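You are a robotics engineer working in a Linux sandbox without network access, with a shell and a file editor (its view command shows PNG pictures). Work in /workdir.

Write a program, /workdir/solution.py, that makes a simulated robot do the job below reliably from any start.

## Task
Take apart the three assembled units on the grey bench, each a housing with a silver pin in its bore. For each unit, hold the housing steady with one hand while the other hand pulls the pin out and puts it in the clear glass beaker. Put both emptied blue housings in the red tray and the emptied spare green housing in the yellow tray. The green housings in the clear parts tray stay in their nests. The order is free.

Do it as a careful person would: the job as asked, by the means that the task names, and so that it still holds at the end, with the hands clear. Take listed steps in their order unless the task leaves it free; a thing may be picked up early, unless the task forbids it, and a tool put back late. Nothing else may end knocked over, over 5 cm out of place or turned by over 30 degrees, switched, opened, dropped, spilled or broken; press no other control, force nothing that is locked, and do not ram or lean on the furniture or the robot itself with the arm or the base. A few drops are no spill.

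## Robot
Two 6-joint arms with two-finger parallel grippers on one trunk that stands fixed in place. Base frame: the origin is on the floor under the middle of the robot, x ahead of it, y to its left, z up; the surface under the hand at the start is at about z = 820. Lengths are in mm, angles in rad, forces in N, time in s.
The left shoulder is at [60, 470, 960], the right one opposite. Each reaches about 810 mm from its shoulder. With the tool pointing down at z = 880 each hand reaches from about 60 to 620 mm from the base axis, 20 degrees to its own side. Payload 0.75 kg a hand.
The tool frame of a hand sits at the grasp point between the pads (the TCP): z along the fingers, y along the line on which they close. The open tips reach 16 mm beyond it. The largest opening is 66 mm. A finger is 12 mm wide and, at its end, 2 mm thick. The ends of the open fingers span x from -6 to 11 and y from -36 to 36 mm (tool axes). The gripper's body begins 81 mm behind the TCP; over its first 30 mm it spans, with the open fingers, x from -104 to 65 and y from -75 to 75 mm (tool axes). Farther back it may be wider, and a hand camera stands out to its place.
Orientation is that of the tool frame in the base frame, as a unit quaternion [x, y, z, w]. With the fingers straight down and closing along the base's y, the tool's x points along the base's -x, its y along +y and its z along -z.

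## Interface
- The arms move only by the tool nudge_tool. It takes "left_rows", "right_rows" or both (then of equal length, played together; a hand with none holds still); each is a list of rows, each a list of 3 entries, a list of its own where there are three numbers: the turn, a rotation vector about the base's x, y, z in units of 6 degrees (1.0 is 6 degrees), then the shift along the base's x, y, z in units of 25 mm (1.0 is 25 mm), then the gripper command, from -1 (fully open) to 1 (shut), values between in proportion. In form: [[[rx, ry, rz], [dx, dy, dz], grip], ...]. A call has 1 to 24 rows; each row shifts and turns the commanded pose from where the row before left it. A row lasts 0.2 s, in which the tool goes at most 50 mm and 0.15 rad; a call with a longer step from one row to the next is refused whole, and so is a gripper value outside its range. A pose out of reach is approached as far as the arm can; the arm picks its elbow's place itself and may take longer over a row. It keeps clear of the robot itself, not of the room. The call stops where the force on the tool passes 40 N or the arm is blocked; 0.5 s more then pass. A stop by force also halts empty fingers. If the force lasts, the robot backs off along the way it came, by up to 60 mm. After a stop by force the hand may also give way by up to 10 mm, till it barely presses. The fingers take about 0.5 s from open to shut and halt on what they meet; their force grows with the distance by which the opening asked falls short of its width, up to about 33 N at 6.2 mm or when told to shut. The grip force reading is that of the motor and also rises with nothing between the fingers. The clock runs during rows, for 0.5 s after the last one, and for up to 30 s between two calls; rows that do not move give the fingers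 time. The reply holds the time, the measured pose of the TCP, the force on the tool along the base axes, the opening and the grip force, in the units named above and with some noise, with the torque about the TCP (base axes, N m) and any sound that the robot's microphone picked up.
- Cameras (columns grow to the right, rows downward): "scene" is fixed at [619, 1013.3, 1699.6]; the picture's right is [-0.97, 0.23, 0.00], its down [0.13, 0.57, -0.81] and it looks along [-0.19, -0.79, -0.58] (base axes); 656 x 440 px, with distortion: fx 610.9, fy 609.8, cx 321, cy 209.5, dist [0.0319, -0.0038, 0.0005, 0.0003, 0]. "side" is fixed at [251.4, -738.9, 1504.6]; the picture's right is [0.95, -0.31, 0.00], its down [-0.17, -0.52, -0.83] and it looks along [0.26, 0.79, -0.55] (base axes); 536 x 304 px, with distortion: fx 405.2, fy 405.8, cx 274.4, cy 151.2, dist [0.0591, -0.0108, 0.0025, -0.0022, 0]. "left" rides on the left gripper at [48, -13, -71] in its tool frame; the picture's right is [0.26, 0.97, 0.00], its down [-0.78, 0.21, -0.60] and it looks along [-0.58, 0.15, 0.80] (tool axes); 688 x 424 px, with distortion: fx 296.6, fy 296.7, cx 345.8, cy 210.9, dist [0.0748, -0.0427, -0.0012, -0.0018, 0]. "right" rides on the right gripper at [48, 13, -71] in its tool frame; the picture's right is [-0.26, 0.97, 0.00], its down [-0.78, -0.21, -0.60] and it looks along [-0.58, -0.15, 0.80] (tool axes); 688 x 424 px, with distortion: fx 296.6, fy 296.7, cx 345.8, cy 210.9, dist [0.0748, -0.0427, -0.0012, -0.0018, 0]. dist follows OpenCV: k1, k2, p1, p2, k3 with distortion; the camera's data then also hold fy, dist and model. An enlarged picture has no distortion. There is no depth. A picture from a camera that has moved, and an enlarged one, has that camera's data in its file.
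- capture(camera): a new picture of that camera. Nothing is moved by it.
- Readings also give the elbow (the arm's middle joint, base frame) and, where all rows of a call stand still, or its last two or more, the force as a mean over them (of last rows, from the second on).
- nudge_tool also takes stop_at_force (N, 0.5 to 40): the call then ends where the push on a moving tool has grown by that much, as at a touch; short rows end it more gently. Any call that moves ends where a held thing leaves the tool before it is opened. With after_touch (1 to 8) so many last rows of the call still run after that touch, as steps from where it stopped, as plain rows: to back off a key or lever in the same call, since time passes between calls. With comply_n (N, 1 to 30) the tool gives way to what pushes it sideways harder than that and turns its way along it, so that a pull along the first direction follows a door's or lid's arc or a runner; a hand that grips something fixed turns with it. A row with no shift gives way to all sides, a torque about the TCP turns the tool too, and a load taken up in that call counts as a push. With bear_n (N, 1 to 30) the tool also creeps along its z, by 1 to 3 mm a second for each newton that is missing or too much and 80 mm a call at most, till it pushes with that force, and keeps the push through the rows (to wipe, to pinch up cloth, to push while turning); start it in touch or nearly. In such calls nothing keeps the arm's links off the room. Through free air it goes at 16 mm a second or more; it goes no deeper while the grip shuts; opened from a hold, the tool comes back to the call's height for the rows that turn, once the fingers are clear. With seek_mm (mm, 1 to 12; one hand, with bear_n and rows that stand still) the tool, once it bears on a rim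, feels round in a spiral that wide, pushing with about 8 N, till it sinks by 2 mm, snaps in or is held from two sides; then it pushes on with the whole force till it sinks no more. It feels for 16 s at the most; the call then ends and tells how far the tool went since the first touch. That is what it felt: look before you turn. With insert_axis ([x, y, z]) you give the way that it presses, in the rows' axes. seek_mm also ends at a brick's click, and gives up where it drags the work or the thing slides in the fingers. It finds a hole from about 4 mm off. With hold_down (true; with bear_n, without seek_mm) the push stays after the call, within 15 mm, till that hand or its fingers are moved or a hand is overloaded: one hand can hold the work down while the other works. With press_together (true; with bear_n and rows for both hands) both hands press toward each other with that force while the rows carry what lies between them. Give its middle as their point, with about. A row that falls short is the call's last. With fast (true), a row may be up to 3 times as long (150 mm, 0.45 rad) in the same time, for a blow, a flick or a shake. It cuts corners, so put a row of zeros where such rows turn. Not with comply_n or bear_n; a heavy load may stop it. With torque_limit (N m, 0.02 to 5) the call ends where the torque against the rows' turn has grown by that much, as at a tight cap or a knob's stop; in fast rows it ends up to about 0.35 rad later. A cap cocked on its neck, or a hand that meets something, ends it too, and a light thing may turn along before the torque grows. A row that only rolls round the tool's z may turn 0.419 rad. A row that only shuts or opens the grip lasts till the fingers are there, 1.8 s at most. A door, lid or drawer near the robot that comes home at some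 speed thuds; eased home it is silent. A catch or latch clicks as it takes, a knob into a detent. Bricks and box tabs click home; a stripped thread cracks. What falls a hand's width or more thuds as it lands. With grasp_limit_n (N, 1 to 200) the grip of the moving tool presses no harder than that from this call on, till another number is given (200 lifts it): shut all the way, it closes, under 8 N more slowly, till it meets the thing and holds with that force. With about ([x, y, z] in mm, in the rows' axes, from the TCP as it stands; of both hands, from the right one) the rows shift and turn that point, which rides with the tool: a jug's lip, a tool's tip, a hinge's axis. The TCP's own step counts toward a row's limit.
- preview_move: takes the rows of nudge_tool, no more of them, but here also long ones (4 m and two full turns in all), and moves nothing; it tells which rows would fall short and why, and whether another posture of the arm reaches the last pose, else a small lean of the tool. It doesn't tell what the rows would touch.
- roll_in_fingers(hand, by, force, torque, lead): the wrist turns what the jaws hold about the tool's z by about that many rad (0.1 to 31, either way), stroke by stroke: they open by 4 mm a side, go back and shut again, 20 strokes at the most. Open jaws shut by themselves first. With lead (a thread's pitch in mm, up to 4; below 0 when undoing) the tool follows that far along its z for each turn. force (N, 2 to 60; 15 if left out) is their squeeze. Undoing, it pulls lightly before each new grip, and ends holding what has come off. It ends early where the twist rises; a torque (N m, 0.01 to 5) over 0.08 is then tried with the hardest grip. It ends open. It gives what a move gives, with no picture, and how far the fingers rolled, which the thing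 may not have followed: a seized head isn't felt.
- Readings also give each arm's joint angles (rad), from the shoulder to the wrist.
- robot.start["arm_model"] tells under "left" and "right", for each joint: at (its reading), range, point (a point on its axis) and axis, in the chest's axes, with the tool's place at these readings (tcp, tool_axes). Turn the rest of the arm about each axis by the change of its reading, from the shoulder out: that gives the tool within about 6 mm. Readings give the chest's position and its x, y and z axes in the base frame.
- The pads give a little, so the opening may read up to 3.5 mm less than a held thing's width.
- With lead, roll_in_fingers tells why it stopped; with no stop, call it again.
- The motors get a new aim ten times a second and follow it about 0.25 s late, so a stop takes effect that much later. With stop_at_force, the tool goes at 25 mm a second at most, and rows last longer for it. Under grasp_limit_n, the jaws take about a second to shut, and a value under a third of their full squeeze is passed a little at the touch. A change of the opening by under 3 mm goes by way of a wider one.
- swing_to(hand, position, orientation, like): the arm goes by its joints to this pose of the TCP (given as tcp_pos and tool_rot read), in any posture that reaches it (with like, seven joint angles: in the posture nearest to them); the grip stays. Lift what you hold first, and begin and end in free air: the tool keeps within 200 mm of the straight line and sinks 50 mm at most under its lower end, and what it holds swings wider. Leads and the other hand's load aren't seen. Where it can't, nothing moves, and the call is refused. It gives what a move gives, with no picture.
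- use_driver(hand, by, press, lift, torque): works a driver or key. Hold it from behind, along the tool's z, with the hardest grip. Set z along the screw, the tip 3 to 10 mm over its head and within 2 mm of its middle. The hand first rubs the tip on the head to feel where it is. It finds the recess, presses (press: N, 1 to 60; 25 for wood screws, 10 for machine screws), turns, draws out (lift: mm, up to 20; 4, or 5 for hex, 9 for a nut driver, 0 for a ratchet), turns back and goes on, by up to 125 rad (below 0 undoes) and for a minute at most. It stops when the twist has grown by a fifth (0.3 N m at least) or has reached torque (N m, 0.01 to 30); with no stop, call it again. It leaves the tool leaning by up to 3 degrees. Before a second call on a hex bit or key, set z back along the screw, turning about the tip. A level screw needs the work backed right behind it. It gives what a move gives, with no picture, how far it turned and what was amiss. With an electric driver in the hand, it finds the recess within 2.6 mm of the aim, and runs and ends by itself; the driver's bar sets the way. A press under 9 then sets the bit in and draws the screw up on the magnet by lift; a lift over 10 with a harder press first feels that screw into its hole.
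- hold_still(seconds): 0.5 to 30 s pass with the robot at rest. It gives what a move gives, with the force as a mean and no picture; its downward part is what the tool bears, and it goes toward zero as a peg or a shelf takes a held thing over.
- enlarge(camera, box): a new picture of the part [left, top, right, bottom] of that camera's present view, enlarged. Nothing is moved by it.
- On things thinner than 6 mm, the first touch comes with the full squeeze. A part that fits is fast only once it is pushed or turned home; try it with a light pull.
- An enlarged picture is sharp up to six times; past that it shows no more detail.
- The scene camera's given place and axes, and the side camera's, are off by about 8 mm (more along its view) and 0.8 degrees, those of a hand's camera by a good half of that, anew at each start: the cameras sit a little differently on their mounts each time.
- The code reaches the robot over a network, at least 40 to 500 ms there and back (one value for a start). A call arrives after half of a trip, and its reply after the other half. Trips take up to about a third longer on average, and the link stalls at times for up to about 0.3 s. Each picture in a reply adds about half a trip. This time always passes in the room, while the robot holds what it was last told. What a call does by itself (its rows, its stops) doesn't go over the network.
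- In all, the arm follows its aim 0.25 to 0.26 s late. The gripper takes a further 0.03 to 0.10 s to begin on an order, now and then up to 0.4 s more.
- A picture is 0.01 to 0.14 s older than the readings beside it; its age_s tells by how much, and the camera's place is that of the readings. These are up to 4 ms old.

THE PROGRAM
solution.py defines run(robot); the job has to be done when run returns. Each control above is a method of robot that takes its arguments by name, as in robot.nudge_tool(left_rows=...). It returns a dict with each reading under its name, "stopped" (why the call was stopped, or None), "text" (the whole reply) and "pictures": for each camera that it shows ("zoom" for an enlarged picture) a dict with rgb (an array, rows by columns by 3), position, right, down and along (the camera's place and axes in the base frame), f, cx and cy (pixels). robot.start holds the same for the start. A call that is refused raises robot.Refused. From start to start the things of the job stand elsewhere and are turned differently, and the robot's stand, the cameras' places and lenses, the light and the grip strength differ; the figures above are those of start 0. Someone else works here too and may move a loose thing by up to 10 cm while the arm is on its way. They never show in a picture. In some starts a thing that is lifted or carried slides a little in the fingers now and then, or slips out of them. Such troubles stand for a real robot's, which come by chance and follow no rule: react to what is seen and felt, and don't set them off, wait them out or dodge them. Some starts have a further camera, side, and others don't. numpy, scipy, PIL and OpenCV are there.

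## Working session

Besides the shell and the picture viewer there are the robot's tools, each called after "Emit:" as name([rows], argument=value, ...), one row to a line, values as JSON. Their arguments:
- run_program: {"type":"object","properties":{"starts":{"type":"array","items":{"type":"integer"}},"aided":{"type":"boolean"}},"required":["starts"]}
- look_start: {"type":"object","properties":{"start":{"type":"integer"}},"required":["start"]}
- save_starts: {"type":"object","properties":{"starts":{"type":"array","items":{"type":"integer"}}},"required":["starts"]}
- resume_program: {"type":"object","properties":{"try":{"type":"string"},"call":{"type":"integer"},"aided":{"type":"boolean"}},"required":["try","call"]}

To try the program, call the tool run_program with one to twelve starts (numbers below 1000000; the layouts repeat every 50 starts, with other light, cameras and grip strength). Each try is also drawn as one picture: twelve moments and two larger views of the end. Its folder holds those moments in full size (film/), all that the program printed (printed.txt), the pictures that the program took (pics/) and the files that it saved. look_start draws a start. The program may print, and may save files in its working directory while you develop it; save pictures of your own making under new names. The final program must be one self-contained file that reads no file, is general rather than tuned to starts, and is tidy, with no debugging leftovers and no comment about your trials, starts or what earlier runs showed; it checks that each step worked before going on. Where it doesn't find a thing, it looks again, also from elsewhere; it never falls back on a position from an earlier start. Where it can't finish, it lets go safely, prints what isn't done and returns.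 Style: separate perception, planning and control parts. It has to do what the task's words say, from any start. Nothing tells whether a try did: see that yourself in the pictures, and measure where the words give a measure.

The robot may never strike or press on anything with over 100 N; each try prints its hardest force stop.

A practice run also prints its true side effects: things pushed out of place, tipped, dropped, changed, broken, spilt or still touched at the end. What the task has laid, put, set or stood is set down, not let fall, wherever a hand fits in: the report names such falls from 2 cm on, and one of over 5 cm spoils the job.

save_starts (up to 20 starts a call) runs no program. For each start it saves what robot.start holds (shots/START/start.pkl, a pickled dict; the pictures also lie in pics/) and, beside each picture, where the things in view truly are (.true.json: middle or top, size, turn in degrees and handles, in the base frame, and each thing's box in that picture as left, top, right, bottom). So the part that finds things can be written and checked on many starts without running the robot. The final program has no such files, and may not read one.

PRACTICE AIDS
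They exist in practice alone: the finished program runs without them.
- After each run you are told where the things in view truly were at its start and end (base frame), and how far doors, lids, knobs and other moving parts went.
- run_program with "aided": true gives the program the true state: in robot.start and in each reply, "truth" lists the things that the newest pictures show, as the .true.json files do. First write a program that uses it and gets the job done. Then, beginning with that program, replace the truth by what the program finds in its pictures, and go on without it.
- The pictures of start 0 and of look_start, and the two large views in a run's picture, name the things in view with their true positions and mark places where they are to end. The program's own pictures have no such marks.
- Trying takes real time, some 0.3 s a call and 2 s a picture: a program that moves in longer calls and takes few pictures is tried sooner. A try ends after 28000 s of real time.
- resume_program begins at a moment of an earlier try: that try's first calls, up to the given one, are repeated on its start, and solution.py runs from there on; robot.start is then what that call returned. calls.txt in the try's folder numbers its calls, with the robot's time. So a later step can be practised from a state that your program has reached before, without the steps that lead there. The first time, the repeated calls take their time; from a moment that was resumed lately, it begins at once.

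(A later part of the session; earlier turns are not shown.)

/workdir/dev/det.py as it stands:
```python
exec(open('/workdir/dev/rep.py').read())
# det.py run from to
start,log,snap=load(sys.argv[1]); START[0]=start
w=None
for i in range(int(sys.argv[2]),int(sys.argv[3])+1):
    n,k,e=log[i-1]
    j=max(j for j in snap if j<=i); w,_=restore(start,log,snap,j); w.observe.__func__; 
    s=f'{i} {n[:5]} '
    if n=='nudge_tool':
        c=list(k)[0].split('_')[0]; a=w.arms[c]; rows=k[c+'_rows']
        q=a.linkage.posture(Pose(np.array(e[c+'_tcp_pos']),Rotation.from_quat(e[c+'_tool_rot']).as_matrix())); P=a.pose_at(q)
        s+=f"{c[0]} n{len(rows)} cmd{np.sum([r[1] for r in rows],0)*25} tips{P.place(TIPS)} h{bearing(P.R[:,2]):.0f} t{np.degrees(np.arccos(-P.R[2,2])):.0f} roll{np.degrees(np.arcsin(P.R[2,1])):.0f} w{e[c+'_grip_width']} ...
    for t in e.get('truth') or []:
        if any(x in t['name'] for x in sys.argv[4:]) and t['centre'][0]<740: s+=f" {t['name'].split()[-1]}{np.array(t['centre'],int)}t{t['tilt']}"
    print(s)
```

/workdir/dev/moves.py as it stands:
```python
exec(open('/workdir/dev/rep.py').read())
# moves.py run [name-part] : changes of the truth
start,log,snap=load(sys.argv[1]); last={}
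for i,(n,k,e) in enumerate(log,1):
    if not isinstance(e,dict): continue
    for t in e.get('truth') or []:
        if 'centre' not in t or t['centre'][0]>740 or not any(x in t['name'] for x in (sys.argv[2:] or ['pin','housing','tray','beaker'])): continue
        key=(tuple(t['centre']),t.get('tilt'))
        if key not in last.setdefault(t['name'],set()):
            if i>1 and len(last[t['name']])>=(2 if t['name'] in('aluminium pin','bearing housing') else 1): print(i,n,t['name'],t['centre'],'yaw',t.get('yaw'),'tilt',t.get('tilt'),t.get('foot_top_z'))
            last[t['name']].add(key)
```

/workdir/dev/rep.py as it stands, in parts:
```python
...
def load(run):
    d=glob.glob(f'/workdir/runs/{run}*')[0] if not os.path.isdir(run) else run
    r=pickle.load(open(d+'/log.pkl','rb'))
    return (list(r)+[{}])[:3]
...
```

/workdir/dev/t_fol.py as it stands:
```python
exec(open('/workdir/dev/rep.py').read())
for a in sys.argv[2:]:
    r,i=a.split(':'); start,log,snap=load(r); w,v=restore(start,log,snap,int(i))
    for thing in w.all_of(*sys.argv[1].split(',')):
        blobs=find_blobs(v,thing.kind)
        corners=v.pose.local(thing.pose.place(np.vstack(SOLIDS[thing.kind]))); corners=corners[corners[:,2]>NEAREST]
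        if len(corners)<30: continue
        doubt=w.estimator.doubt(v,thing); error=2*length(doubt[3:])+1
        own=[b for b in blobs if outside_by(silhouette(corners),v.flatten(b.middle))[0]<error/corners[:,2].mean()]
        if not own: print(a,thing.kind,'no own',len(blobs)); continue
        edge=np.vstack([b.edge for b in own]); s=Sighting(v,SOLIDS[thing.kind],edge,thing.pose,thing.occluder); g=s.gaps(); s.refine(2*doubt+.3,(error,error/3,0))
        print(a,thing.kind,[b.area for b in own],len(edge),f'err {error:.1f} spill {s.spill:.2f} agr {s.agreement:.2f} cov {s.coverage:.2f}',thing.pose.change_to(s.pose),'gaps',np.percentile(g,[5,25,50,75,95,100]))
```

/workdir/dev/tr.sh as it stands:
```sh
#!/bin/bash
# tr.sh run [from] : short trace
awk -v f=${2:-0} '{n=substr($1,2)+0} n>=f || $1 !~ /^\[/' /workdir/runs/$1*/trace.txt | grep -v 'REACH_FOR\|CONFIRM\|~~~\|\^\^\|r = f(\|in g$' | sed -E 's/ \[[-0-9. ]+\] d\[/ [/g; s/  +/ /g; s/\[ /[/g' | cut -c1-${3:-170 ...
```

```bash
cd /workdir && dev/tr.sh 017_start1 0 150 | head -150
```

```text
[0] WORK cpu 1
[0] TAKE_STOCK cpu 1
[0] SURVEY cpu 1
[16] see fixed #16 red [8.4 -41.3] y-0 | yellow [11.7 -34.5] y-1 | blue [11.7 -33. ] y-1 | blue [9.7 -34.4] y-2 | green [13.9 -32.3] y0
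[17] see fixed #17 red [-0.6 -12.1] y1 | yellow [-1.2 -8.1] y0 | blue [-2.2 -10. ] y-0 | blue [-1.7 -10.5] y0 | green [-2.1 -9.2] y0
[17] mount [0.1 -0.2 -0.2 -4.9 3.2 2.7] 1.0
[17] see left #3 red [0.2 -6.3] y0 | yellow [-0.5 -4. ] y0 | blue [-1.7 -4.8] y0 | blue [-1.1 -5.2] y0 | green [-2.1 -4.3] y0
[17] see left #5 red [0.3 -3.3] y0 | blue [-0.9 -0.8] y-0
[17] see left #7 red [3.6 -6.9] y0 | yellow [5.1 -4.4] y0 | blue [1.5 -3.6] y-0 | blue [1. -4.3] y-0 | green [1.7 -2.7] y-0
[17] mount [-0.1 -0.2 -0. -2.5 -0.3 -1.3] 0.97
[17] see right #10 red [7.5 -6.5] y0 | blue [4.7 -4.2] y0 | blue [4.5 -5.2] y-0 | green [4.6 -3. ] y-0
[17] see right #12 red [6.7 -7. ] y0 | yellow [7.6 -4.2] y-0 | blue [4. -4.5] y-0 | green [4.3 -3.2] y-0
[17] see right #14 red [10.1 -5. ] y0 | blue [6.5 -3.1] y-0 | blue [6.5 -4.4] y0 | green [6.4 -1.7] y0
[17] put beaker [594. 32. 820.] -> [594. 32. 820.] 0
[17] beaker [(array([593. , 31.9, 820.2]), 'd[6. -3.1]')]
[18] TAKE_APART cpu 13
[18] HOLD right blue cpu 16
[20] see right #20 red? [9.1 -5. ] y0 | yellow [9.2 -1.8] y0 | blue [6.1 -2.4] y-0 | blue [5.7 -3.7] y-0 | green [6.5 -1. ] y-0
[21] go right x1 2.3 [-1.7 0. -1.5]
[22] see right #22 red? [9. -5.1] y0 | yellow [9. -1.8] y0 | blue? [6. -2.5] y-0 | blue [5.7 -3.8] y-0
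[23] go right x1 0.8 [-0.7 0.3 -0.2]
[23] touch from [364.9 -119. 827.2]
[25] touch to [365.6 -117.7 824.9] F [-5.7, -5.1, 10.2] [4.0, 1.1, -0.3]
[26] opening right 0 -> 47.0
[26] PULL left blue cpu 18
[28] see left #28 red [9.1 -5. ] y0 | blue [4.5 -2.6] y-0
[29] go left x1 1.6 [0.6 0.9 -1.1]
[30] see left #30 red [8.9 -4.9] y0 | blue [4.6 -2.4] y-0
[33] go left x3 1.5 [-1. -0.3 1. ]
[34] opening left 0 -> 23.8
[36] DROP left cpu 19
[39] see left #39 red [8.6 -4.9] y0
[42] see left #42 yellow? [8.7 -2. ] y0 | beaker [4.8 -2.6]
[44] go left x1 2.3 [-1.6 -0.2 -1.7]
[45] see left #45 red? [8.7 -5.3] y0
[47] go left x2 1.5 [1.4 0.7 -0.4]
[49] go left x2 1.0 [-0.3 0.8 -0.6]
[50] opening left 29.5 -> 29.8
[54] see left #54 yellow? [8.7 -2. ] y0
[56] opening right 66.0 -> 65.9
[59] see right #59 red? [8.9 -5.2] y0 | yellow [8.6 -1.8] y0 | blue [6. -2.5] y-0 | blue [5.2 -3.5] y-0 | green [6.6 -1.2] y-0
[60] TAKE_STOCK cpu 23
[61] see fixed #61 red [8.5 -5.3] y0 | yellow [8.5 -1.7] y0 | blue [6. -2.5] y-0 | blue [5.4 -3.7] y-0 | green [6.6 -1.1] y-0 | beaker [4.5 -1.8]
[62] see fixed #62 red [8.8 -4.9] y0 | yellow [8.7 -1.2] y0 | blue [6.1 -2.2] y-0 | blue [5.7 -3.2] y0 | green [6.6 -0.9] y-0 | beaker [4.7 -1.9]
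[63] pins [([8.0, -14.0], False)] true [([-1, 1, 30], 58)]
[63] PICK_UP blue cpu 25
[65] see right #65 red [9.2 -4.3] y0 | blue [6.2 -1.9] y-0 | blue [6.1 -2.8] y0 | beaker [5.3 -2.1]
[66] go right x1 2.4 [-0.9 -2. -1.1]
[67] see right #67 red [8.7 -4.2] y0 | blue [5.9 -1.9] y-0 | blue [5.7 -2.9] y0
[69] go right x2 1.4 [0.7 1.1 -0.5]
[70] opening right 0 -> 35.3
[71] SET_DOWN right cpu 28
[73] see right #73 red [7.8 -4.5] y0
[80] go right x6 3.2 [1.5 0.5 2.8]
[81] opening right 48.2 -> 48.7
[81] put blue [366.1 -103.1 818.9] -> [614.3 -104.8 823.6] 93
[85] see right #85 red [7.1 -3.8] y0 | blue [8. -2.9] y-0
[86] TAKE_STOCK cpu 30
[87] see fixed #87 red [7.4 -3.9] y0 | yellow [7.6 -0.5] y0 | blue [5.2 -1.6] y-0 | blue [7.3 -3. ] y-0 | green [5.7 -0.3] y-0 | beaker [4.1 -1.6]
[88] see fixed #88 red [7.3 -4. ] y0 | yellow [7.7 -0.5] y0 | blue [5.2 -1.6] y-0 | blue [7.3 -2.8] y-0 | green [5.7 -0.3] y-0 | beaker [4.1 -1.7]
[89] pins [([8.0, -14.0], False)] true [([-1, 1, 30], 58)]
[89] TAKE_APART cpu 31
[89] HOLD right blue cpu 35
[91] see right #91 yellow [7.7 -0.4] y0 | blue [5.1 -1.6] y-0 | green [5.7 -0.2] y-0
[92] go right x1 2.6 [0.1 -0.1 -2.6]
[93] see right #93 yellow [7.4 -0.5] y-0 | blue [5.2 -1.4] y-0 | green? [5.8 -0.1] y-0
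[94] go right x1 1.4 [1.4 0.1 0.1]
[94] touch from [366.5 13.2 827.4]
[96] touch to [366.5 14.4 825. ] F [1.9, -0.5, 6.6] [-4.3, -2.6, -1.0]
[97] opening right 0 -> 47.0
[97] PULL left blue cpu 37
[99] see left #99 blue [5.5 -2.2] y-1 | blue? [7. -2.7] y-1
[100] go left x1 1.3 [-0.6 0.8 -0.7]
[101] see left #101 red [7. -3.7] y0 | blue? [4.3 -1.2] y-1 | blue [6.8 -2.7] y-0
[102] go left x1 0.9 [-0.7 0.2 0.5]
[103] opening left 0 -> 23.9
[105] DROP left cpu 39
[108] see left #108 red [6.7 -3.5] y0
[111] see left #111 red [6.5 -3.5] y0 | yellow? [6.4 -0.2] y0 | blue [6.4 -2.4] y-0 | beaker [3.5 -1.5]
[113] go left x1 1.9 [-1.5 -1.1 0.5]
[114] see left #114 red [6.6 -3.8] y0
[117] go left x3 1.3 [1.2 -0.2 -0.3]
[118] go left x1 0.6 [-0.6 0.2 0.2]
[119] opening left 29.5 -> 30.0
[123] see left #123 red? [6.6 -3.8] y0 | yellow? [6.7 -0.3] y0 | blue [6.6 -2.6] y-0
[125] opening right 66.0 -> 65.9
[128] see right #128 yellow [6.8 -0.2] y0 | blue [4.5 -1.4] y0 | green [5.1 -0.1] y-0
[129] TAKE_STOCK cpu 43
[130] see fixed #130 red [6.6 -3.9] y0 | yellow [6.7 -0.1] y0 | blue [4.6 -1.3] y0 | blue [6.6 -2.6] y-1 | green [5.1 -0.2] y-0 | beaker [4.1 -1.7]
[131] see fixed #131 red [6.7 -3.8] y0 | yellow [6.8 -0. ] y0 | blue [4.5 -1.1] y0 | blue [6.6 -2.5] y-1 | green [5.1 -0.1] y-0 | beaker [3.9 -2.4]
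[132] pins [([7.0, 18.0], True), ([-16.0, 0.0], False)] true [([-1, 1, 30], 58), ([0, -1, 58], 62)]
[132] PICK_UP blue cpu 44
[134] see right #134 yellow [6.7 0.1] y-0 | blue [4.7 -1.2] y0 | green [5.1 -0.2] y-0
[135] go right x1 1.8 [1.4 -1.1 0.4]
[136] see right #136 yellow [6.7 0.2] y-0 | blue [4.6 -1.3] y0 | green [5.1 -0.2] y-0
[137] go right x1 1.0 [0.4 0.6 0.7]
[138] opening right 0 -> 35.6
[139] SET_DOWN right cpu 48
[141] see right #141 blue [6.6 -2.5] y-1
[143] see right #143 red [6.4 -3.8] y0
[148] go right x3 1.1 [-0.4 0.7 -0.7]
[149] opening right 48.2 -> 48.6
[149] put blue [366.4 28.7 818.9] -> [604.2 -174.2 823.6] 2
[152] see right #152 blue [7.2 -4. ] y0 | blue [6. -2.3] y-1
[153] TAKE_STOCK cpu 50
[154] see fixed #154 red [7. -3.7] y0 | yellow [7.1 0.5] y-0 | blue [6.8 -3.9] y0 | blue [6.1 -2.4] y-1 | green [5.4 0. ] y-0 | beaker [4.3 -1.6]
[155] see fixed #155 red [7. -3.7] y0 | yellow [7.2 0.5] y-0 | blue [6.7 -3.7] y0 | blue [6.1 -2.4] y-1 | green [5.4 0. ] y-0 | beaker [4.2 -1.9]
[156] pins [([7.0, 18.0], True), ([-16.0, 0.0], False)] true [([-1, 1, 30], 58), ([0, -1, 58], 62)]
[156] TAKE_APART cpu 51
[156] HOLD right green cpu 53
[158] see right #158 yellow? [7.1 0.5] y0 | green [5.3 -0.1] y-0
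[160] go right x2 1.5 [0.9 -0.9 -0.8]
[161] see right #161 yellow? [7.1 0.4] y0 | green [5.3 -0.2] y-0
[162] go right x1 1.4 [0.1 0.4 1.3]
[162] touch from [365.4 144.7 829.3]
[164] touch to [364.5 145.3 825.8] F [1.5, -2.0, 6.3] [-2.2, -1.7, -1.8]
[165] opening right 0 -> 46.7
[165] PULL left green cpu 54
[167] see left #167 red? [7. -3.7] y0 | yellow? [7. 0.4] y0 | green [5.5 -2.6] y1
[168] go left x1 2.3 [-2.2 -0.4 0.6]
[169] see left #169 yellow? [7.1 0.5] y0 | green [5.8 -0.9] y1
[170] go left x1 1.2 [-1.1 -0.5 0. ]
[171] opening left 0 -> 23.5
[173] DROP left cpu 55
[177] see left #177 red [7.2 -3.8] y0 | yellow? [7.3 0.4] y-0
[180] see left #180 red? [7.1 -3.8] y0 | yellow? [7.2 0.6] y0 | blue [6.8 -3.8] y-0 | blue [6.2 -2.4] y-1 | beaker [4.5 -1.9]
[182] go left x1 2.4 [-1.4 1.7 -1. ]
[183] see left #183 red? [7.1 -3.8] y0 | yellow? [7.2 0.6] y0
[189] go left x6 2.7 [0.9 -1.2 2.2]
[191] go left x2 16.6 [2.1 -1.6 16.4]
[192] SETBACK the pin meets another in the beaker
[197] opening right 66.0 -> 66.0
[200] TAKE_STOCK cpu 58
[201] see fixed #201 red [7. -3.8] y0 | yellow [7. 0.6] y0 | blue [6.8 -3.9] y-0 | blue [6.2 -2.5] y-1 | green [5.1 0.6] y0 | beaker [2.7 0.7]
[202] see fixed #202 red [7.1 -3.8] y0 | yellow [7.1 0.6] y0 | blue [6.8 -3.8] y-0 | blue [6.2 -2.5] y-1 | green [4.7 0.4] y0 | beaker [2.8 0.3]
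[203] pins [([5.0, 20.0], True), ([-16.0, 0.0], False)] true [([-1, 0, 28], 63), ([-2, 0, 56], 64)]
[203] DROP left cpu 60
[206] see left #206 red [7. -3.8] y0 | yellow? [7. 0.6] y0
[209] see left #209 red? [7. -3.7] y0 | yellow [6.9 0.6] y0 | blue [6.7 -3.8] y-0 | blue [6.2 -2.4] y-1 | beaker [3.2 0.1]
[211] go left x1 1.5 [-0.3 -0. -1.5]
[212] see left #212 red? [7. -3.7] y0 | yellow? [6.9 0.6] y0
[215] go left x3 1.9 [0.9 -0.3 1.7]
[217] go left x2 15.5 [2. -2.1 15.2]
[218] SETBACK the pin meets another in the beaker
[222] TAKE_STOCK cpu 62
[223] see fixed #223 red [7. -3.8] y0 | yellow [6.9 0.7] y0 | blue [6.7 -3.8] y-0 | blue [6.2 -2.4] y-1 | green [4.6 0.5] y0 | beaker [7.9 -3.7]
[224] see fixed #224 red [7.1 -3.8] y0 | yellow [6.9 0.7] y0 | blue [6.7 -3.8] y-0 | blue [6.2 -2.4] y-1 | green [4.4 0.5] y0 | beaker [7.7 -3.7]
[225] pins [([-0.0, 23.0], True), ([-16.0, 0.0], False)] true [([-1, 0, 27], 64), ([-2, 0, 55], 65)]
[225] DROP left cpu 63
[228] see left #228 red? [7.1 -3.7] y0 | yellow [6.9 0.7] y0
```

```bash
cd /workdir && export OMP_NUM_THREADS=1 && python dev/moves.py 017_start6 housing tray beaker | head -40; dev/tr.sh 017_start6 100 150 | head -32; python dev/t_fol.py blue 017_start5:83 017_start5:92
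```

```text
28 nudge_tool bearing housing [416.0, -27.0, 832.0] yaw -77.0 tilt 1 [820.0, 844.0]
33 nudge_tool bearing housing [416.0, -27.0, 833.0] yaw -77.0 tilt 1 [821.0, 845.0]
34 nudge_tool bearing housing [417.0, -27.0, 831.0] yaw -77.0 tilt 0 [820.0, 843.0]
48 nudge_tool bearing housing [416.0, -27.0, 832.0] yaw -77.0 tilt 0 [820.0, 843.0]
54 nudge_tool bearing housing [417.0, -27.0, 832.0] yaw -76.0 tilt 0 [821.0, 844.0]
55 nudge_tool bearing housing [417.0, -27.0, 833.0] yaw -77.0 tilt 0 [821.0, 844.0]
56 nudge_tool bearing housing [417.0, -28.0, 833.0] yaw -77.0 tilt 0 [821.0, 844.0]
64 nudge_tool lab beaker [553.0, -7.0, 867.0] yaw -92.0 tilt 0 [820.0, 915.0]
64 nudge_tool bearing housing [417.0, -28.0, 834.0] yaw -77.0 tilt 0 [822.0, 845.0]
67 nudge_tool lab beaker [557.0, -3.0, 867.0] yaw -92.0 tilt 0 [820.0, 915.0]
73 nudge_tool bearing housing [417.0, -28.0, 831.0] yaw -77.0 tilt 0 [820.0, 843.0]
87 nudge_tool bearing housing [418.0, -28.0, 897.0] yaw -77.0 tilt 0 [885.0, 908.0]
88 nudge_tool bearing housing [498.0, -176.0, 903.0] yaw -136.0 tilt 4 [889.0, 917.0]
90 nudge_tool bearing housing [503.0, -145.0, 910.0] yaw -136.0 tilt 4 [896.0, 924.0]
91 capture bearing housing [502.0, -145.0, 910.0] yaw -136.0 tilt 4 [896.0, 924.0]
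92 nudge_tool bearing housing [497.0, -175.0, 901.0] yaw -136.0 tilt 3 [888.0, 915.0]
93 nudge_tool bearing housing [494.0, -205.0, 911.0] yaw -136.0 tilt 3 [898.0, 925.0]
94 capture bearing housing [493.0, -206.0, 911.0] yaw -136.0 tilt 3 [897.0, 925.0]
95 nudge_tool bearing housing [496.0, -175.0, 904.0] yaw -136.0 tilt 4 [890.0, 918.0]
96 nudge_tool bearing housing [523.0, -177.0, 882.0] yaw -136.0 tilt 4 [868.0, 896.0]
97 nudge_tool bearing housing [522.0, -176.0, 837.0] yaw -136.0 tilt 4 [824.0, 851.0]
98 nudge_tool bearing housing [523.0, -176.0, 836.0] yaw -136.0 tilt 1 [824.0, 849.0]
99 nudge_tool bearing housing [523.0, -176.0, 835.0] yaw -136.0 tilt 0 [824.0, 847.0]
100 nudge_tool bearing housing [522.0, -176.0, 835.0] yaw -136.0 tilt 0 [824.0, 847.0]
114 nudge_tool bearing housing [410.0, -191.0, 831.0] yaw -95.0 tilt 0 [820.0, 843.0]
133 nudge_tool spare bearing housing [411.0, 110.0, 830.0] yaw -89.0 tilt 0 [820.0, 840.0]
142 nudge_tool spare bearing housing [410.0, 109.0, 830.0] yaw -89.0 tilt 0 [820.0, 840.0]
145 nudge_tool spare bearing housing [410.0, 109.0, 831.0] yaw -89.0 tilt 0 [820.0, 841.0]
148 nudge_tool spare bearing housing [411.0, 109.0, 831.0] yaw -89.0 tilt 0 [821.0, 841.0]
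151 nudge_tool lab beaker [558.0, -5.0, 867.0] yaw -90.0 tilt 0 [820.0, 915.0]
152 nudge_tool lab beaker [559.0, -5.0, 867.0] yaw -90.0 tilt 0 [820.0, 915.0]
155 nudge_tool spare bearing housing [411.0, 109.0, 832.0] yaw -89.0 tilt 0 [821.0, 842.0]
158 nudge_tool lab beaker [562.0, -6.0, 867.0] yaw -85.0 tilt 0 [820.0, 915.0]
164 nudge_tool spare bearing housing [411.0, 109.0, 830.0] yaw -89.0 tilt 0 [820.0, 840.0]
176 nudge_tool spare bearing housing [412.0, 110.0, 830.0] yaw -89.0 tilt 0 [820.0, 840.0]
178 nudge_tool spare bearing housing [410.0, 107.0, 830.0] yaw -89.0 tilt 0 [820.0, 840.0]
179 nudge_tool spare bearing housing [411.0, 106.0, 897.0] yaw -89.0 tilt 0 [887.0, 907.0]
180 nudge_tool spare bearing housing [539.0, 171.0, 902.0] yaw -76.0 tilt 0 [892.0, 912.0]
181 capture spare bearing housing [540.0, 172.0, 902.0] yaw -76.0 tilt 0 [892.0, 912.0]
182 nudge_tool spare bearing housing [559.0, 157.0, 878.0] yaw -76.0 tilt 0 [868.0, 888.0]
[102] see right #102 red [3. 0.9] y-0 | blue [5. 0.1] y1
[103] TAKE_STOCK cpu 42
[104] see fixed #104 red [3.5 0.7] y-0 | yellow [2.8 3.8] y1 | blue [4.1 0.5] y1 | blue [2.6 1.4] y0 | green [1.5 3. ] y0 | beaker [2.7 1. ]
[105] see fixed #105 red [3.4 0.5] y-0 | yellow [2.8 3.5] y1 | blue [3.9 1. ] y1 | blue? [2.6 1.3] y0 | green [1.5 2.8] y0 | beaker [2.5 0.5]
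[106] pins [([8.0, 16.0], True)] true [([8, 12, 32], 0)]
[106] TAKE_APART cpu 44
[106] HOLD left blue cpu 48
[108] see left #108 red [3.2 0.9] y-0 | blue [2.3 1.6] y0
[109] go left x1 2.7 [0.3 0.9 -2.5]
[110] see left #110 red? [3.2 0.9] y-0 | blue [2.3 1.6] y0
[111] go left x1 1.4 [-1.1 -0.8 0.3]
[111] touch from [411.1 -133.7 827.9]
[113] touch to [412.1 -137.4 829.9] F [11.0, -10.7, 8.5] [-12.9, 16.2, -0.6]
[114] opening left 0 -> 0.0
[114] SETBACK the left hand missed the flange
[115] opening left 46.0 -> 46.2
[118] TAKE_STOCK cpu 50
[119] put blue [412.3 -148.5 819.5] -> [412.1 -189.4 819.5] 84
[119] see fixed #119 red [3.2 0.9] y-0 | yellow [2.1 3.8] y1 | blue [3.6 1.3] y1 | blue [2.2 1.6] y-1 | green [1. 2.9] y0 | beaker [2.2 0.7]
[120] see fixed #120 red [3.3 0.9] y-0 | yellow [2.1 3.9] y1 | blue [3.6 1.4] y1 | blue? [2.2 1.7] y-1 | green [1. 3.] y0 | beaker [2.1 0.6]
[121] pins [([8.0, 16.0], True)] true [([8, 12, 32], 0)]
[121] TAKE_APART cpu 52
[121] HOLD right green cpu 56
[123] see right #123 yellow [2.3 4. ] y1 | green [0.9 3. ] y0
[124] go right x1 1.4 [-0.4 -0.8 -1.1]
[125] see right #125 green [0.9 3. ] y0
[130] go right x5 1.0 [0.2 -0.3 -1. ]
[130] touch from [411.2 97.2 827. ]
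[132] touch to [410.9 98.3 825.1] F [0.1, -0.8, 6.4] [8.3, 10.8, -2.5]
[133] opening right 0 -> 46.7
[133] PULL left green cpu 58
[135] see left #135 red [3.3 0.9] y-0 | green [-0.2 2.4] y1
017_start5:83 blue [9031] 452 err 4.9 spill 0.16 agr 0.82 cov 0.81 [ 0.1  0.  -0.3 -0.2  0.3  0.6] gaps [-0.7 -0.3  0.2  0.6 15.1 17.6]
017_start5:83 blue no own 3
017_start5:92 blue [8972] 466 err 4.8 spill 0.19 agr 0.79 cov 0.75 [-0.1  0.2 -0.2 -0.4  0.4  1. ] gaps [-1.  -0.4  0.3  0.9 15.3 18.2]
017_start5:92 blue no own 3
```

```bash
cd /workdir && export OMP_NUM_THREADS=1 && grep -h "HOLD\|PULL" runs/017*/trace.txt | awk '{printf "%s %s %s %s; ", $1,$2,$3,$4} END {print ""}'; python dev/drops.py 016 017; pip list 2>/dev/null | head -30
```

```text
[19] HOLD right blue; [27] PULL left blue; [82] HOLD right blue; [91] PULL left blue; [146] HOLD right green; [155] PULL left green; [18] HOLD right blue; [26] PULL left blue; [89] HOLD right blue; [97] PULL left blue; [156] HOLD right green; [165] PULL left green; [18] HOLD right blue; [26] PULL left blue; [90] HOLD right blue; [98] PULL left blue; [165] HOLD right green; [173] PULL left green; [18] HOLD right blue; [27] PULL left blue; [145] HOLD right blue; [154] PULL left blue; [18] HOLD left green; [26] PULL right green; [79] HOLD left blue; [88] HOLD left blue; [97] HOLD left blue; [106] HOLD left blue; [114] PULL right blue; [167] HOLD right blue; [175] PULL left blue; [197] HOLD right blue; [207] PULL left blue; [19] HOLD left blue; [28] PULL right blue; [40] HOLD left blue; [48] PULL right blue; [106] HOLD left blue; [121] HOLD right green; [133] PULL left green; [196] HOLD right blue; [204] PULL left blue; [220] HOLD right blue; [229] PULL left blue; 
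/016_start0 46 l h-28 a(r14 b-4 z73 t8) => a(r16 b0 z32 t0) [ 7. -2.]
/016_start1 45 l h-24 a(r12 b-5 z73 t8) => a(r17 b-10 z32 t0) [ 7. -1.]
/016_start1 111 l h-35 a(r17 b-10 z32 t0) a(r14 b126 z78 t9) => a(r15 b-11 z32 t0) a(r15 b118 z32 t0) [-3.  4.]
/016_start2 46 l h-27 a(r13 b4 z74 t8) => a(r16 b-11 z32 t0) [5. 0.]
/016_start2 110 l h-36 a(r16 b-11 z32 t0) a(r13 b119 z75 t8) => a(r16 b-14 z32 t0) a(r18 b124 z32 t0) [0. 1.]
/016_start3 46 l h-11 a(r13 b-4 z71 t9) => a(r14 b-12 z32 t0) [ 6. -1.]
/016_start3 117 l h-58 a(r20 b-37 z33 t1) a(r12 b125 z84 t26) => a(r20 b-45 z32 t0) a(r11 b158 z84 t30) [-23.  25.]
/016_start3 180 r h51 a(r20 b-49 z32 t0) a(r13 b167 z32 t0) s(r18 b-109 z86 t6) => a(r20 b-49 z32 t0) a(r13 b167 z32 t0) s(r21 b-113 z85 t3) [0. 0.]
/017_start0 48 l h-55 a(r13 b-63 z70 t7) => a(r16 b-63 z32 t0) [ 1. -6.]
/017_start0 113 l h-47 a(r16 b-63 z32 t0) a(r14 b-176 z78 t8) => a(r16 b-63 z32 t0) a(r20 b177 z32 t0) [-1.  0.]
/017_start1 50 l h-53 a(r11 b-68 z71 t8) => a(r1 b135 z30 t58) [ 6. -8.]
/017_start1 119 l h-45 a(r1 b135 z30 t58) a(r17 b-173 z80 t7) => a(r1 b135 z30 t58) a(r1 b-90 z58 t62) [0. 0.]
/017_start1 241 l h-12 a(r1 b135 z27 t65) a(r3 b162 z55 t66) s(r19 b-6 z88 t4) => a(r1 b180 z27 t65) a(r2 b153 z55 t66) s(r19 b-6 z90 t4) [0. 0.]
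/017_start2 62 l h-62 a(r13 b-61 z72 t8) => a(r16 b-75 z32 t0) [ 5. -9.]
/017_start2 137 l h-20 a(r16 b-75 z32 t0) a(r15 b169 z80 t8) => a(r16 b-63 z32 t0) a(r19 b174 z32 t0) [-6.  1.]
/017_start2 209 l h-45 a(r16 b-63 z32 t0) a(r19 b174 z32 t0) s(r16 b72 z82 t8) => a(r16 b-68 z32 t0) a(r19 b177 z32 t0) s(r18 b61 z28 t0) [3. 5.]
/017_start4 115 l h-60 a(r12 b114 z67 t3) => a(r16 b117 z32 t0) [0. 1.]
/017_start5 44 r h53 s(r13 b58 z73 t8) => s(r0 b0 z17 t90) [3. 7.]
/017_start5 134 r h59 a(r15 b-164 z76 t8) s(r1 b90 z17 t90) => a(r15 b-164 z55 t12) s(r4 b-27 z16 t90) [-2.  1.]
/017_start5 262 l h-25 a(r15 b-42 z77 t10) a(r14 b-163 z55 t12) s(r5 b-11 z16 t90) => a(r20 b-37 z57 t1) a(r14 b-168 z55 t11) s(r4 b-14 z16 t90) [0. 0.]
/017_start6 67 r h56 a(r12 b55 z70 t8) => a(r14 b56 z32 t0) [4. 4.]
/017_start6 158 l h-55 a(r14 b60 z32 t0) s(r16 b-60 z82 t8) => a(r14 b73 z32 t0) s(r15 b-62 z31 t33) [ 3. -1.]
/017_start6 279 l h-9 a(r14 b-155 z77 t4) a(r14 b73 z32 t0) s(r15 b-62 z31 t33) => a(r18 b164 z32 t0) a(r16 b68 z32 t0) s(r20 b-90 z28 t0) [0. 0.]
```

```bash
cd /workdir && export OMP_NUM_THREADS=1 && python dev/det.py 017_start6 20 35 xx; python dev/det.py 017_start6 107 116 xx; python dev/det.py 017_start6 123 134 xx; grep -h "touch" runs/017*/trace.txt | awk '/from/{a=$0} /to \[/{print a, $0}' | sed -E 's/ +/ /g' | cut -c1-170
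```

```text
20 nudge l n14 cmd[ 218.9 -248.3 -139.5] tips[399.4  43.5 897.7] h-76 t30 roll1 w65.9 F[-11.   10.4  -0.4]
21 captu 
22 nudge l n5 cmd[  1.8 -25.8 -56. ] tips[408.   11.3 853.2] h-77 t46 roll0 w65.9 F[ 3.1 -1.4  5.4]
23 captu 
24 nudge l n4 cmd[  4.7 -21.4 -21. ] tips[411.8  -4.4 826.1] h-77 t46 roll0 w65.9 F[-9.   9.7  6.2]
25 nudge l n1 cmd[ 0.8  3.5 19.6] tips[411.6  -1.8 827.6] h-77 t46 roll0 w65.9 F[ 10.7 -13.4  -7.5]
26 nudge l n2 cmd[ -2.    4.3 -29.9] tips[413.   -1.7 824.4] h-76 t46 roll0 w65.9 F[ 2.9 -0.8  5.4]
27 nudge l n1 cmd[ 2.  -5.3 16.8] tips[412.7  -1.4 824.3] h-76 t46 roll0 w65.9 F[ 0.1 -0.3 -3.1]
28 nudge l n1 cmd[0. 0. 0.] tips[413.1  -2.1 825.3] h-76 t46 roll0 w46.3 F[ 4.9 -5.4  0.5]
29 nudge r n13 cmd[ 238.5  228.5 -102.5] tips[418.6 -60.  940.7] h100 t26 roll-0 w45.9 F[-12.8 -11.8  -1.2]
30 captu 
31 nudge r n3 cmd[-36.6  -7.6  24.4] tips[387.6 -66.2 949. ] h99 t25 roll-0 w45.9 F[16.4 14.2 -0.1]
32 captu 
33 nudge r n13 cmd[-202.  -221.4   78.2] tips[ 184.3 -287.5 1042.7] h63 t9 roll1 w45.9 F[6.7 8.  3.8]
34 nudge l n1 cmd[0. 0. 0.] tips[412.9  -2.4 826.2] h-76 t46 roll1 w65.6 F[ 3.5 -4.1 -2.1]
35 nudge l n4 cmd[-4.9 16.  37.4] tips[407.7  11.5 854.8] h-76 t46 roll0 w65.6 F[  9.6 -12.3  -7.5]
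107 nudge l n18 cmd[ 230.7 -378.1 -137.7] tips[412.9 -81.5 899.6] h-89 t30 roll0 w65.6 F[-17.3  22.5  -3.1]
108 captu 
109 nudge l n5 cmd[ -3.9 -27.7 -56.8] tips[ 412.  -116.5  850.9] h-89 t46 roll0 w65.6 F[ 3.7 -3.9  4.7]
110 captu 
111 nudge l n4 cmd[ -2.5 -20.1 -19.1] tips[ 411.2 -133.2  828.4] h-90 t46 roll0 w65.6 F[-17.6  22.2   4. ]
112 nudge l n2 cmd[ -0.9   2.1 -10.4] tips[ 411.3 -135.1  825.6] h-90 t47 roll-0 w65.0 F[ 11.  -10.7   8.5]
113 nudge l n1 cmd[ 3.  -4.2 21.1] tips[ 412.2 -137.   830.5] h-90 t47 roll-0 w65.4 F[-12.9  16.2  -0.6]
114 nudge l n1 cmd[0. 0. 0.] tips[ 412.6 -138.2  833.5] h-90 t47 roll0 w0.0 F[  8.2 -10.2   0.8]
115 nudge l n1 cmd[0. 0. 0.] tips[ 413.8 -138.1  833. ] h-90 t47 roll0 w46.2 F[ 11.2 -12.7  -0.1]
116 nudge l n3 cmd[ 1.6 21.4 38. ] tips[ 413.3 -115.5  853.1] h-90 t46 roll0 w46.2 F[ 16.3 -21.9  -5.1]
123 captu 
124 nudge r n5 cmd[ -4.2  28.8 -55.6] tips[410.7  80.7 853.4] h91 t46 roll0 w66.0 F[1.4 3.  6. ]
125 captu 
126 nudge r n4 cmd[ -1.   22.2 -19.2] tips[410.9  98.5 830.4] h91 t46 roll0 w66.0 F[-11.5 -16.1   5.5]
127 nudge r n1 cmd[-0.7 -2.1 10.2] tips[409.7  97.1 825.6] h90 t45 roll0 w66.0 F[11.7 12.3 -3.6]
128 nudge r n1 cmd[ 7.   2.9 21.8] tips[409.8  98.7 831.4] h90 t46 roll-0 w66.0 F[ 6.9  9.4 -7.2]
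129 nudge r n1 cmd[ -3.3  -5.  -34.2] tips[411.3  96.8 830.1] h90 t46 roll-0 w66.0 F[-13.2 -14.6   3.8]
130 nudge r n1 cmd[-4.4  3.3 -0.2] tips[410.9  97.2 827.4] h90 t46 roll-0 w66.0 F[-14.  -15.8   3.8]
131 nudge r n2 cmd[ -0.9  -2.7 -10.5] tips[410.7  98.3 825.7] h90 t46 roll-1 w66.0 F[ 0.1 -0.8  6.4]
132 nudge r n1 cmd[ 3.3  2.6 21.8] tips[410.6  98.4 825.5] h90 t47 roll-0 w65.9 F[ 8.3 10.8 -2.5]
133 nudge r n1 cmd[0. 0. 0.] tips[410.7  98.  825.5] h90 t47 roll-0 w46.7 F[14.  16.5 -0.3]
134 nudge l n15 cmd[ 234.3 -138.3 -112.8] tips[413.7 156.5 929.6] h-93 t26 roll0 w46.2 F[-8.7  4.9  0.9]
[24] touch from [ 361.9 -169.2 826.5] [26] touch to [ 362.9 -167.8 824.1] F [-5.6, -2.8, 7.4] [3.9, 1.6, -2.4]
[88] touch from [362. -37.9 827.5] [90] touch to [362.5 -37.7 824.8] F [-1.5, -2.6, 7.8] [-2.6, -1.9, -1.9]
[152] touch from [361.7 93.4 829.3] [154] touch to [362.3 94.8 826.2] F [-0.8, -2.6, 5.9] [1.1, -1.6, 0.2]
[23] touch from [ 364.9 -119. 827.2] [25] touch to [ 365.6 -117.7 824.9] F [-5.7, -5.1, 10.2] [4.0, 1.1, -0.3]
[94] touch from [366.5 13.2 827.4] [96] touch to [366.5 14.4 825. ] F [1.9, -0.5, 6.6] [-4.3, -2.6, -1.0]
[162] touch from [365.4 144.7 829.3] [164] touch to [364.5 145.3 825.8] F [1.5, -2.0, 6.3] [-2.2, -1.7, -1.8]
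[23] touch from [ 357.1 -116.7 827.7] [25] touch to [ 357.8 -115.5 825.3] F [0.2, -2.6, 10.7] [-2.7, -0.7, -2.2]
[95] touch from [358.6 15.9 827.2] [97] touch to [358.6 16.6 824.1] F [-0.5, -2.0, 5.5] [-0.2, 0.8, -3.0]
[170] touch from [357.2 147.6 828.2] [172] touch to [358.2 148.8 826.1] F [0.3, -0.3, 10.0] [6.6, 8.8, -1.3]
[24] touch from [ 414.2 -165.7 826.9] [26] touch to [ 414.9 -165.9 824.2] F [3.0, -1.9, 7.9] [-1.8, 0.5, -4.4]
[151] touch from [411.4 -35.4 828. ] [153] touch to [411.9 -34.4 825.1] F [-1.6, -4.6, 8.9] [0.5, -2.4, -0.1]
[23] touch from [410.4 74.5 827.1] [25] touch to [412. 73.2 824.4] F [-1.8, 3.0, 7.1] [8.4, -4.0, -1.6]
[111] touch from [408.1 -56.5 827.2] [113] touch to [408.3 -57.6 824.4] F [0.9, 0.2, 6.6] [-0.6, -0.8, -0.8]
[172] touch from [ 407.8 -216.7 828.3] [174] touch to [ 408.6 -216.3 824.7] F [2.4, -0.6, 8.1] [3.4, 1.5, -1.7]
[204] touch from [ 407.6 -216.4 827.4] [206] touch to [ 408.8 -216. 825. ] F [3.2, -1.0, 9.8] [1.3, -0.8, -0.1]
[25] touch from [411.5 -2.1 827.9] [27] touch to [412.6 -1.7 824.6] F [2.9, -0.8, 5.4] [0.1, -0.3, -3.1]
[45] touch from [414.6 -9.9 826.1] [47] touch to [414.9 -10.8 824.4] F [4.4, -0.4, 8.3] [0.2, 0.2, 0.2]
[111] touch from [ 411.1 -133.7 827.9] [113] touch to [ 412.1 -137.4 829.9] F [11.0, -10.7, 8.5] [-12.9, 16.2, -0.6]
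[130] touch from [411.2 97.2 827. ] [132] touch to [410.9 98.3 825.1] F [0.1, -0.8, 6.4] [8.3, 10.8, -2.5]
[201] touch from [ 411.5 -205.5 828. ] [203] touch to [ 412.5 -204.9 825.1] F [2.9, 0.0, 8.2] [0.8, -0.4, -2.6]
[226] touch from [ 414.7 -202.5 827.4] [228] touch to [ 414.5 -202.3 824.8] F [-1.6, -2.7, 10.1] [-2.9, -0.1, -1.2]
```

```bash
cd /workdir && export OMP_NUM_THREADS=1 && python dev/det.py 017_start5 179 196 pin | cut -c1-230; python - <<'E'
import pickle
s,log,snap=pickle.load(open('/workdir/runs/017_start5/log.pkl','rb'))
print(log[181][2]['text'][:1500]); print(log[181][1]); print(log[181][2].keys())
E
```

```text
179 captu  pin[ 410 -200  848]t0 pin[538 -57 875]t12 pin[556 -55 836]t90
180 nudge l n4 cmd[ -0.8 -17.1 -21.9] tips[ 405.9 -203.3  866.6] h-86 t62 roll-0 w45.8 F[-16.7  23.5   4.2] pin[ 410 -200  848]t0 pin[538 -57 875]t12 pin[556 -55 836]t90
181 nudge l n1 cmd[0. 0. 0.] tips[ 405.8 -203.8  866.9] h-86 t62 roll-0 w23.8 F[-0.9  2.6  4.7] pin[ 409 -200  849]t1 pin[538 -57 875]t12 pin[556 -55 836]t90
182 nudge l n8 cmd[-0.2 -0.5 76.3] tips[ 404.5 -205.9  902.9] h-86 t63 roll0 w0.0 F[ 4.9 -7.3  3. ] pin[ 408 -198  848]t0 pin[538 -57 875]t12 pin[556 -55 836]t90
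183 nudge l n1 cmd[0. 0. 0.] tips[ 403.9 -205.7  901.7] h-87 t63 roll-0 w46.3 F[-8.8 12.7  0.9] pin[ 408 -198  848]t0 pin[538 -57 875]t12 pin[556 -55 836]t90
184 nudge l n3 cmd[ 4.3 18.3 26.5] tips[ 409.2 -188.1  905.7] h-86 t63 roll0 w46.3 F[ 18.  -24.2  -7.1] pin[ 408 -198  848]t0 pin[538 -57 875]t12 pin[556 -55 836]t90
185 nudge l n2 cmd[ -7.6  -0.2 -45.7] tips[ 403.9 -187.3  893.7] h-86 t63 roll1 w46.3 F[ 4.5 -3.3  3.4] pin[ 408 -198  848]t0 pin[538 -57 875]t12 pin[556 -55 836]t90
186 nudge l n1 cmd[ 5.2 -0.1 10.1] tips[ 405.1 -188.3  899.2] h-86 t62 roll0 w46.3 F[-9.5 11.   4.1] pin[ 408 -198  848]t0 pin[538 -57 875]t12 pin[556 -55 836]t90
187 nudge l n2 cmd[-0.2  2.3 -8.1] tips[ 404.5 -186.8  893.7] h-86 t63 roll0 w46.3 F[ 5.1 -6.6  3.6] pin[ 408 -198  848]t0 pin[538 -57 875]t12 pin[556 -55 836]t90
188 nudge l n7 cmd[ 2.6 36.9 83.4] tips[ 409.  -146.1  938.2] h-85 t48 roll1 w46.3 F[-1.8  0.6 -8. ] pin[ 408 -198  848]t0 pin[538 -57 875]t12 pin[556 -55 836]t90
189 nudge l n2 cmd[ -6.3  -0.3 -49.2] tips[ 405.3 -143.7  924.8] h-86 t47 roll0 w46.3 F[ 4.3 -4.5  4.2] pin[ 408 -198  848]t0 pin[538 -57 875]t12 pin[556 -55 836]t90
190 nudge l n20 cmd[-217.9  434.1  131. ] tips[ 182.3  294.1 1060. ] h-60 t7 roll-0 w46.3 F[ 6.6 -6.4  5.3] pin[ 408 -198  848]t0 pin[538 -57 875]t12 pin[556 -55 836]t90
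191 nudge r n1 cmd[0. 0. 0.] tips[ 407.3 -215.6  825.2] h90 t46 roll-0 w65.8 F[ 0.6  0.9 -0.1] pin[ 408 -198  848]t0 pin[538 -57 875]t12 pin[556 -55 836]t90
192 nudge r n4 cmd[ -4.9 -18.9  34.5] tips[ 402.7 -233.5  852.9] h91 t46 roll0 w65.8 F[10.8  4.5 -8.9] pin[ 408 -198  848]t0 pin[538 -57 875]t12 pin[556 -55 836]t90
193 nudge r n7 cmd[  8.3 -28.7  56.1] tips[ 408.9 -266.4  904.6] h90 t30 roll-0 w65.8 F[-0.3  0.  -8.8] pin[ 408 -198  848]t0 pin[538 -57 875]t12 pin[556 -55 836]t90
194 nudge r n19 cmd[-230.1  -27.4  126.5] tips[ 179.7 -293.8 1042.7] h64 t8 roll1 w65.8 F[6.7 6.9 4.1] pin[ 408 -198  848]t0 pin[538 -57 875]t12 pin[556 -55 836]t90
195 captu  pin[ 408 -198  848]t0 pin[538 -57 875]t12 pin[556 -55 836]t90
196 captu  pin[ 408 -198  848]t0 pin[538 -57 875]t12 pin[556 -55 836]t90
time: 322.4
left_tcp_pos: [403.8, -197.9, 914.8]
left_tool_rot: [0.58, 0.627, -0.351, 0.383]
left_wrist_force: [4.9, -7.3, 3.0]
left_ft_torque: [0.31, 0.08, -0.37]
left_grip_width: 0.0
left_gripper_force: 20.1
left_joint angles: [0.981, 1.091, 0.0, 0.609, 0.878, 0.593, -1.04]
left_elbow: [222.3, 227.8, 1047.6]
right_tcp_pos: [405.6, -219.0, 837.1]
right_tool_rot: [0.663, -0.639, -0.279, -0.271]
right_wrist_force: [-0.7, 0.2, 0.0]
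right_ft_torque: [0.34, 0.2, 0.17]
right_grip_width: 46.8
right_gripper_force: 26.5
right_joint angles: [0.298, 0.422, 0.0, 2.035, 1.166, 0.85, -2.199]
right_elbow: [229.1, -420.0, 1209.6]
left joints allow a turn about the tool's z of: [1.92, -4.014]
chest position: [-0.1, 0.0, 960.1]
chest axes: [[1.0, 0.0, 0.0], [0.0, 1.0, 0.0], [0.0, 0.0, 1.0]]
stopped in row 8 (left hand): the held thing left the tool; the commanded pose is now the measured one
{'left_rows': [[[-0.4212482103136388, -0.2461986893134913, 0.0014698338907106001], [0.04255923873290385, -0.08786229681332998, 1.7454259447403002], 1.0], [[-0.0027286915948887057, 1.7681683540712468e-05, 0.00034237566011976035], [-0.0068997174191758855, 0.009768785291769291, 0.18673915416528417], 1.0], [[-0.002768001708823502, 4.151960778278266e-05, 0.0003249069161782904], [-0.0069388897310136595, 0.009781023714745062, 0.18676487092525804], 1.0], [[-0.0028041727576176303, 6.671896498968936e-05, 0.00030675295597625154], [-0.006979514799431854, 0.00979501701549225, 0.18678751445195302], 1.0], [[-0.0028374492139051437, 9.326508222071694e-05, 0.00028809067993221466], [-0.007021525280390506, 0.00981080113353528, 0.1868072443367555], 1.0], [[-0.0028680958233739486, 0.00012115632720246604, 0.0002690921775846246], [-0.007064869891378294, 0.009828416839316106, 0.1868242305855483], 1.0], [[-0.0028964025345969576, 0.0001504067916550594, 0.0002499245019886006], [-0.007109516803675433, 0.009847911519394757, 0.1868386564501725], 1.0], [[-0.002922690435039061, 0.00018104964090151648, 0.0002307495492950321], [-0.007155457763576578, 0.009869341504819431, 0.1868507217504748], 1.0]]}
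dict_keys(['stopped', 'text', 'time', 'left_tcp_pos', 'left_tool_rot', 'left_wrist_force', 'left_ft_torque', 'left_grip_width', 'left_gripper_force', 'left_joint angles', 'left_elbow', 'right_tcp_pos', 'right_tool_rot', 'right_wrist_force', 'right_ft_torque', 'right_grip_width', 'right_gripper_force', 'right_joint angles', 'right_elbow', "left joints allow a turn about the tool's z of", 'chest position', 'chest axes', 'stopped in row 8 (left hand)', 'truth', 'pictures'])
```

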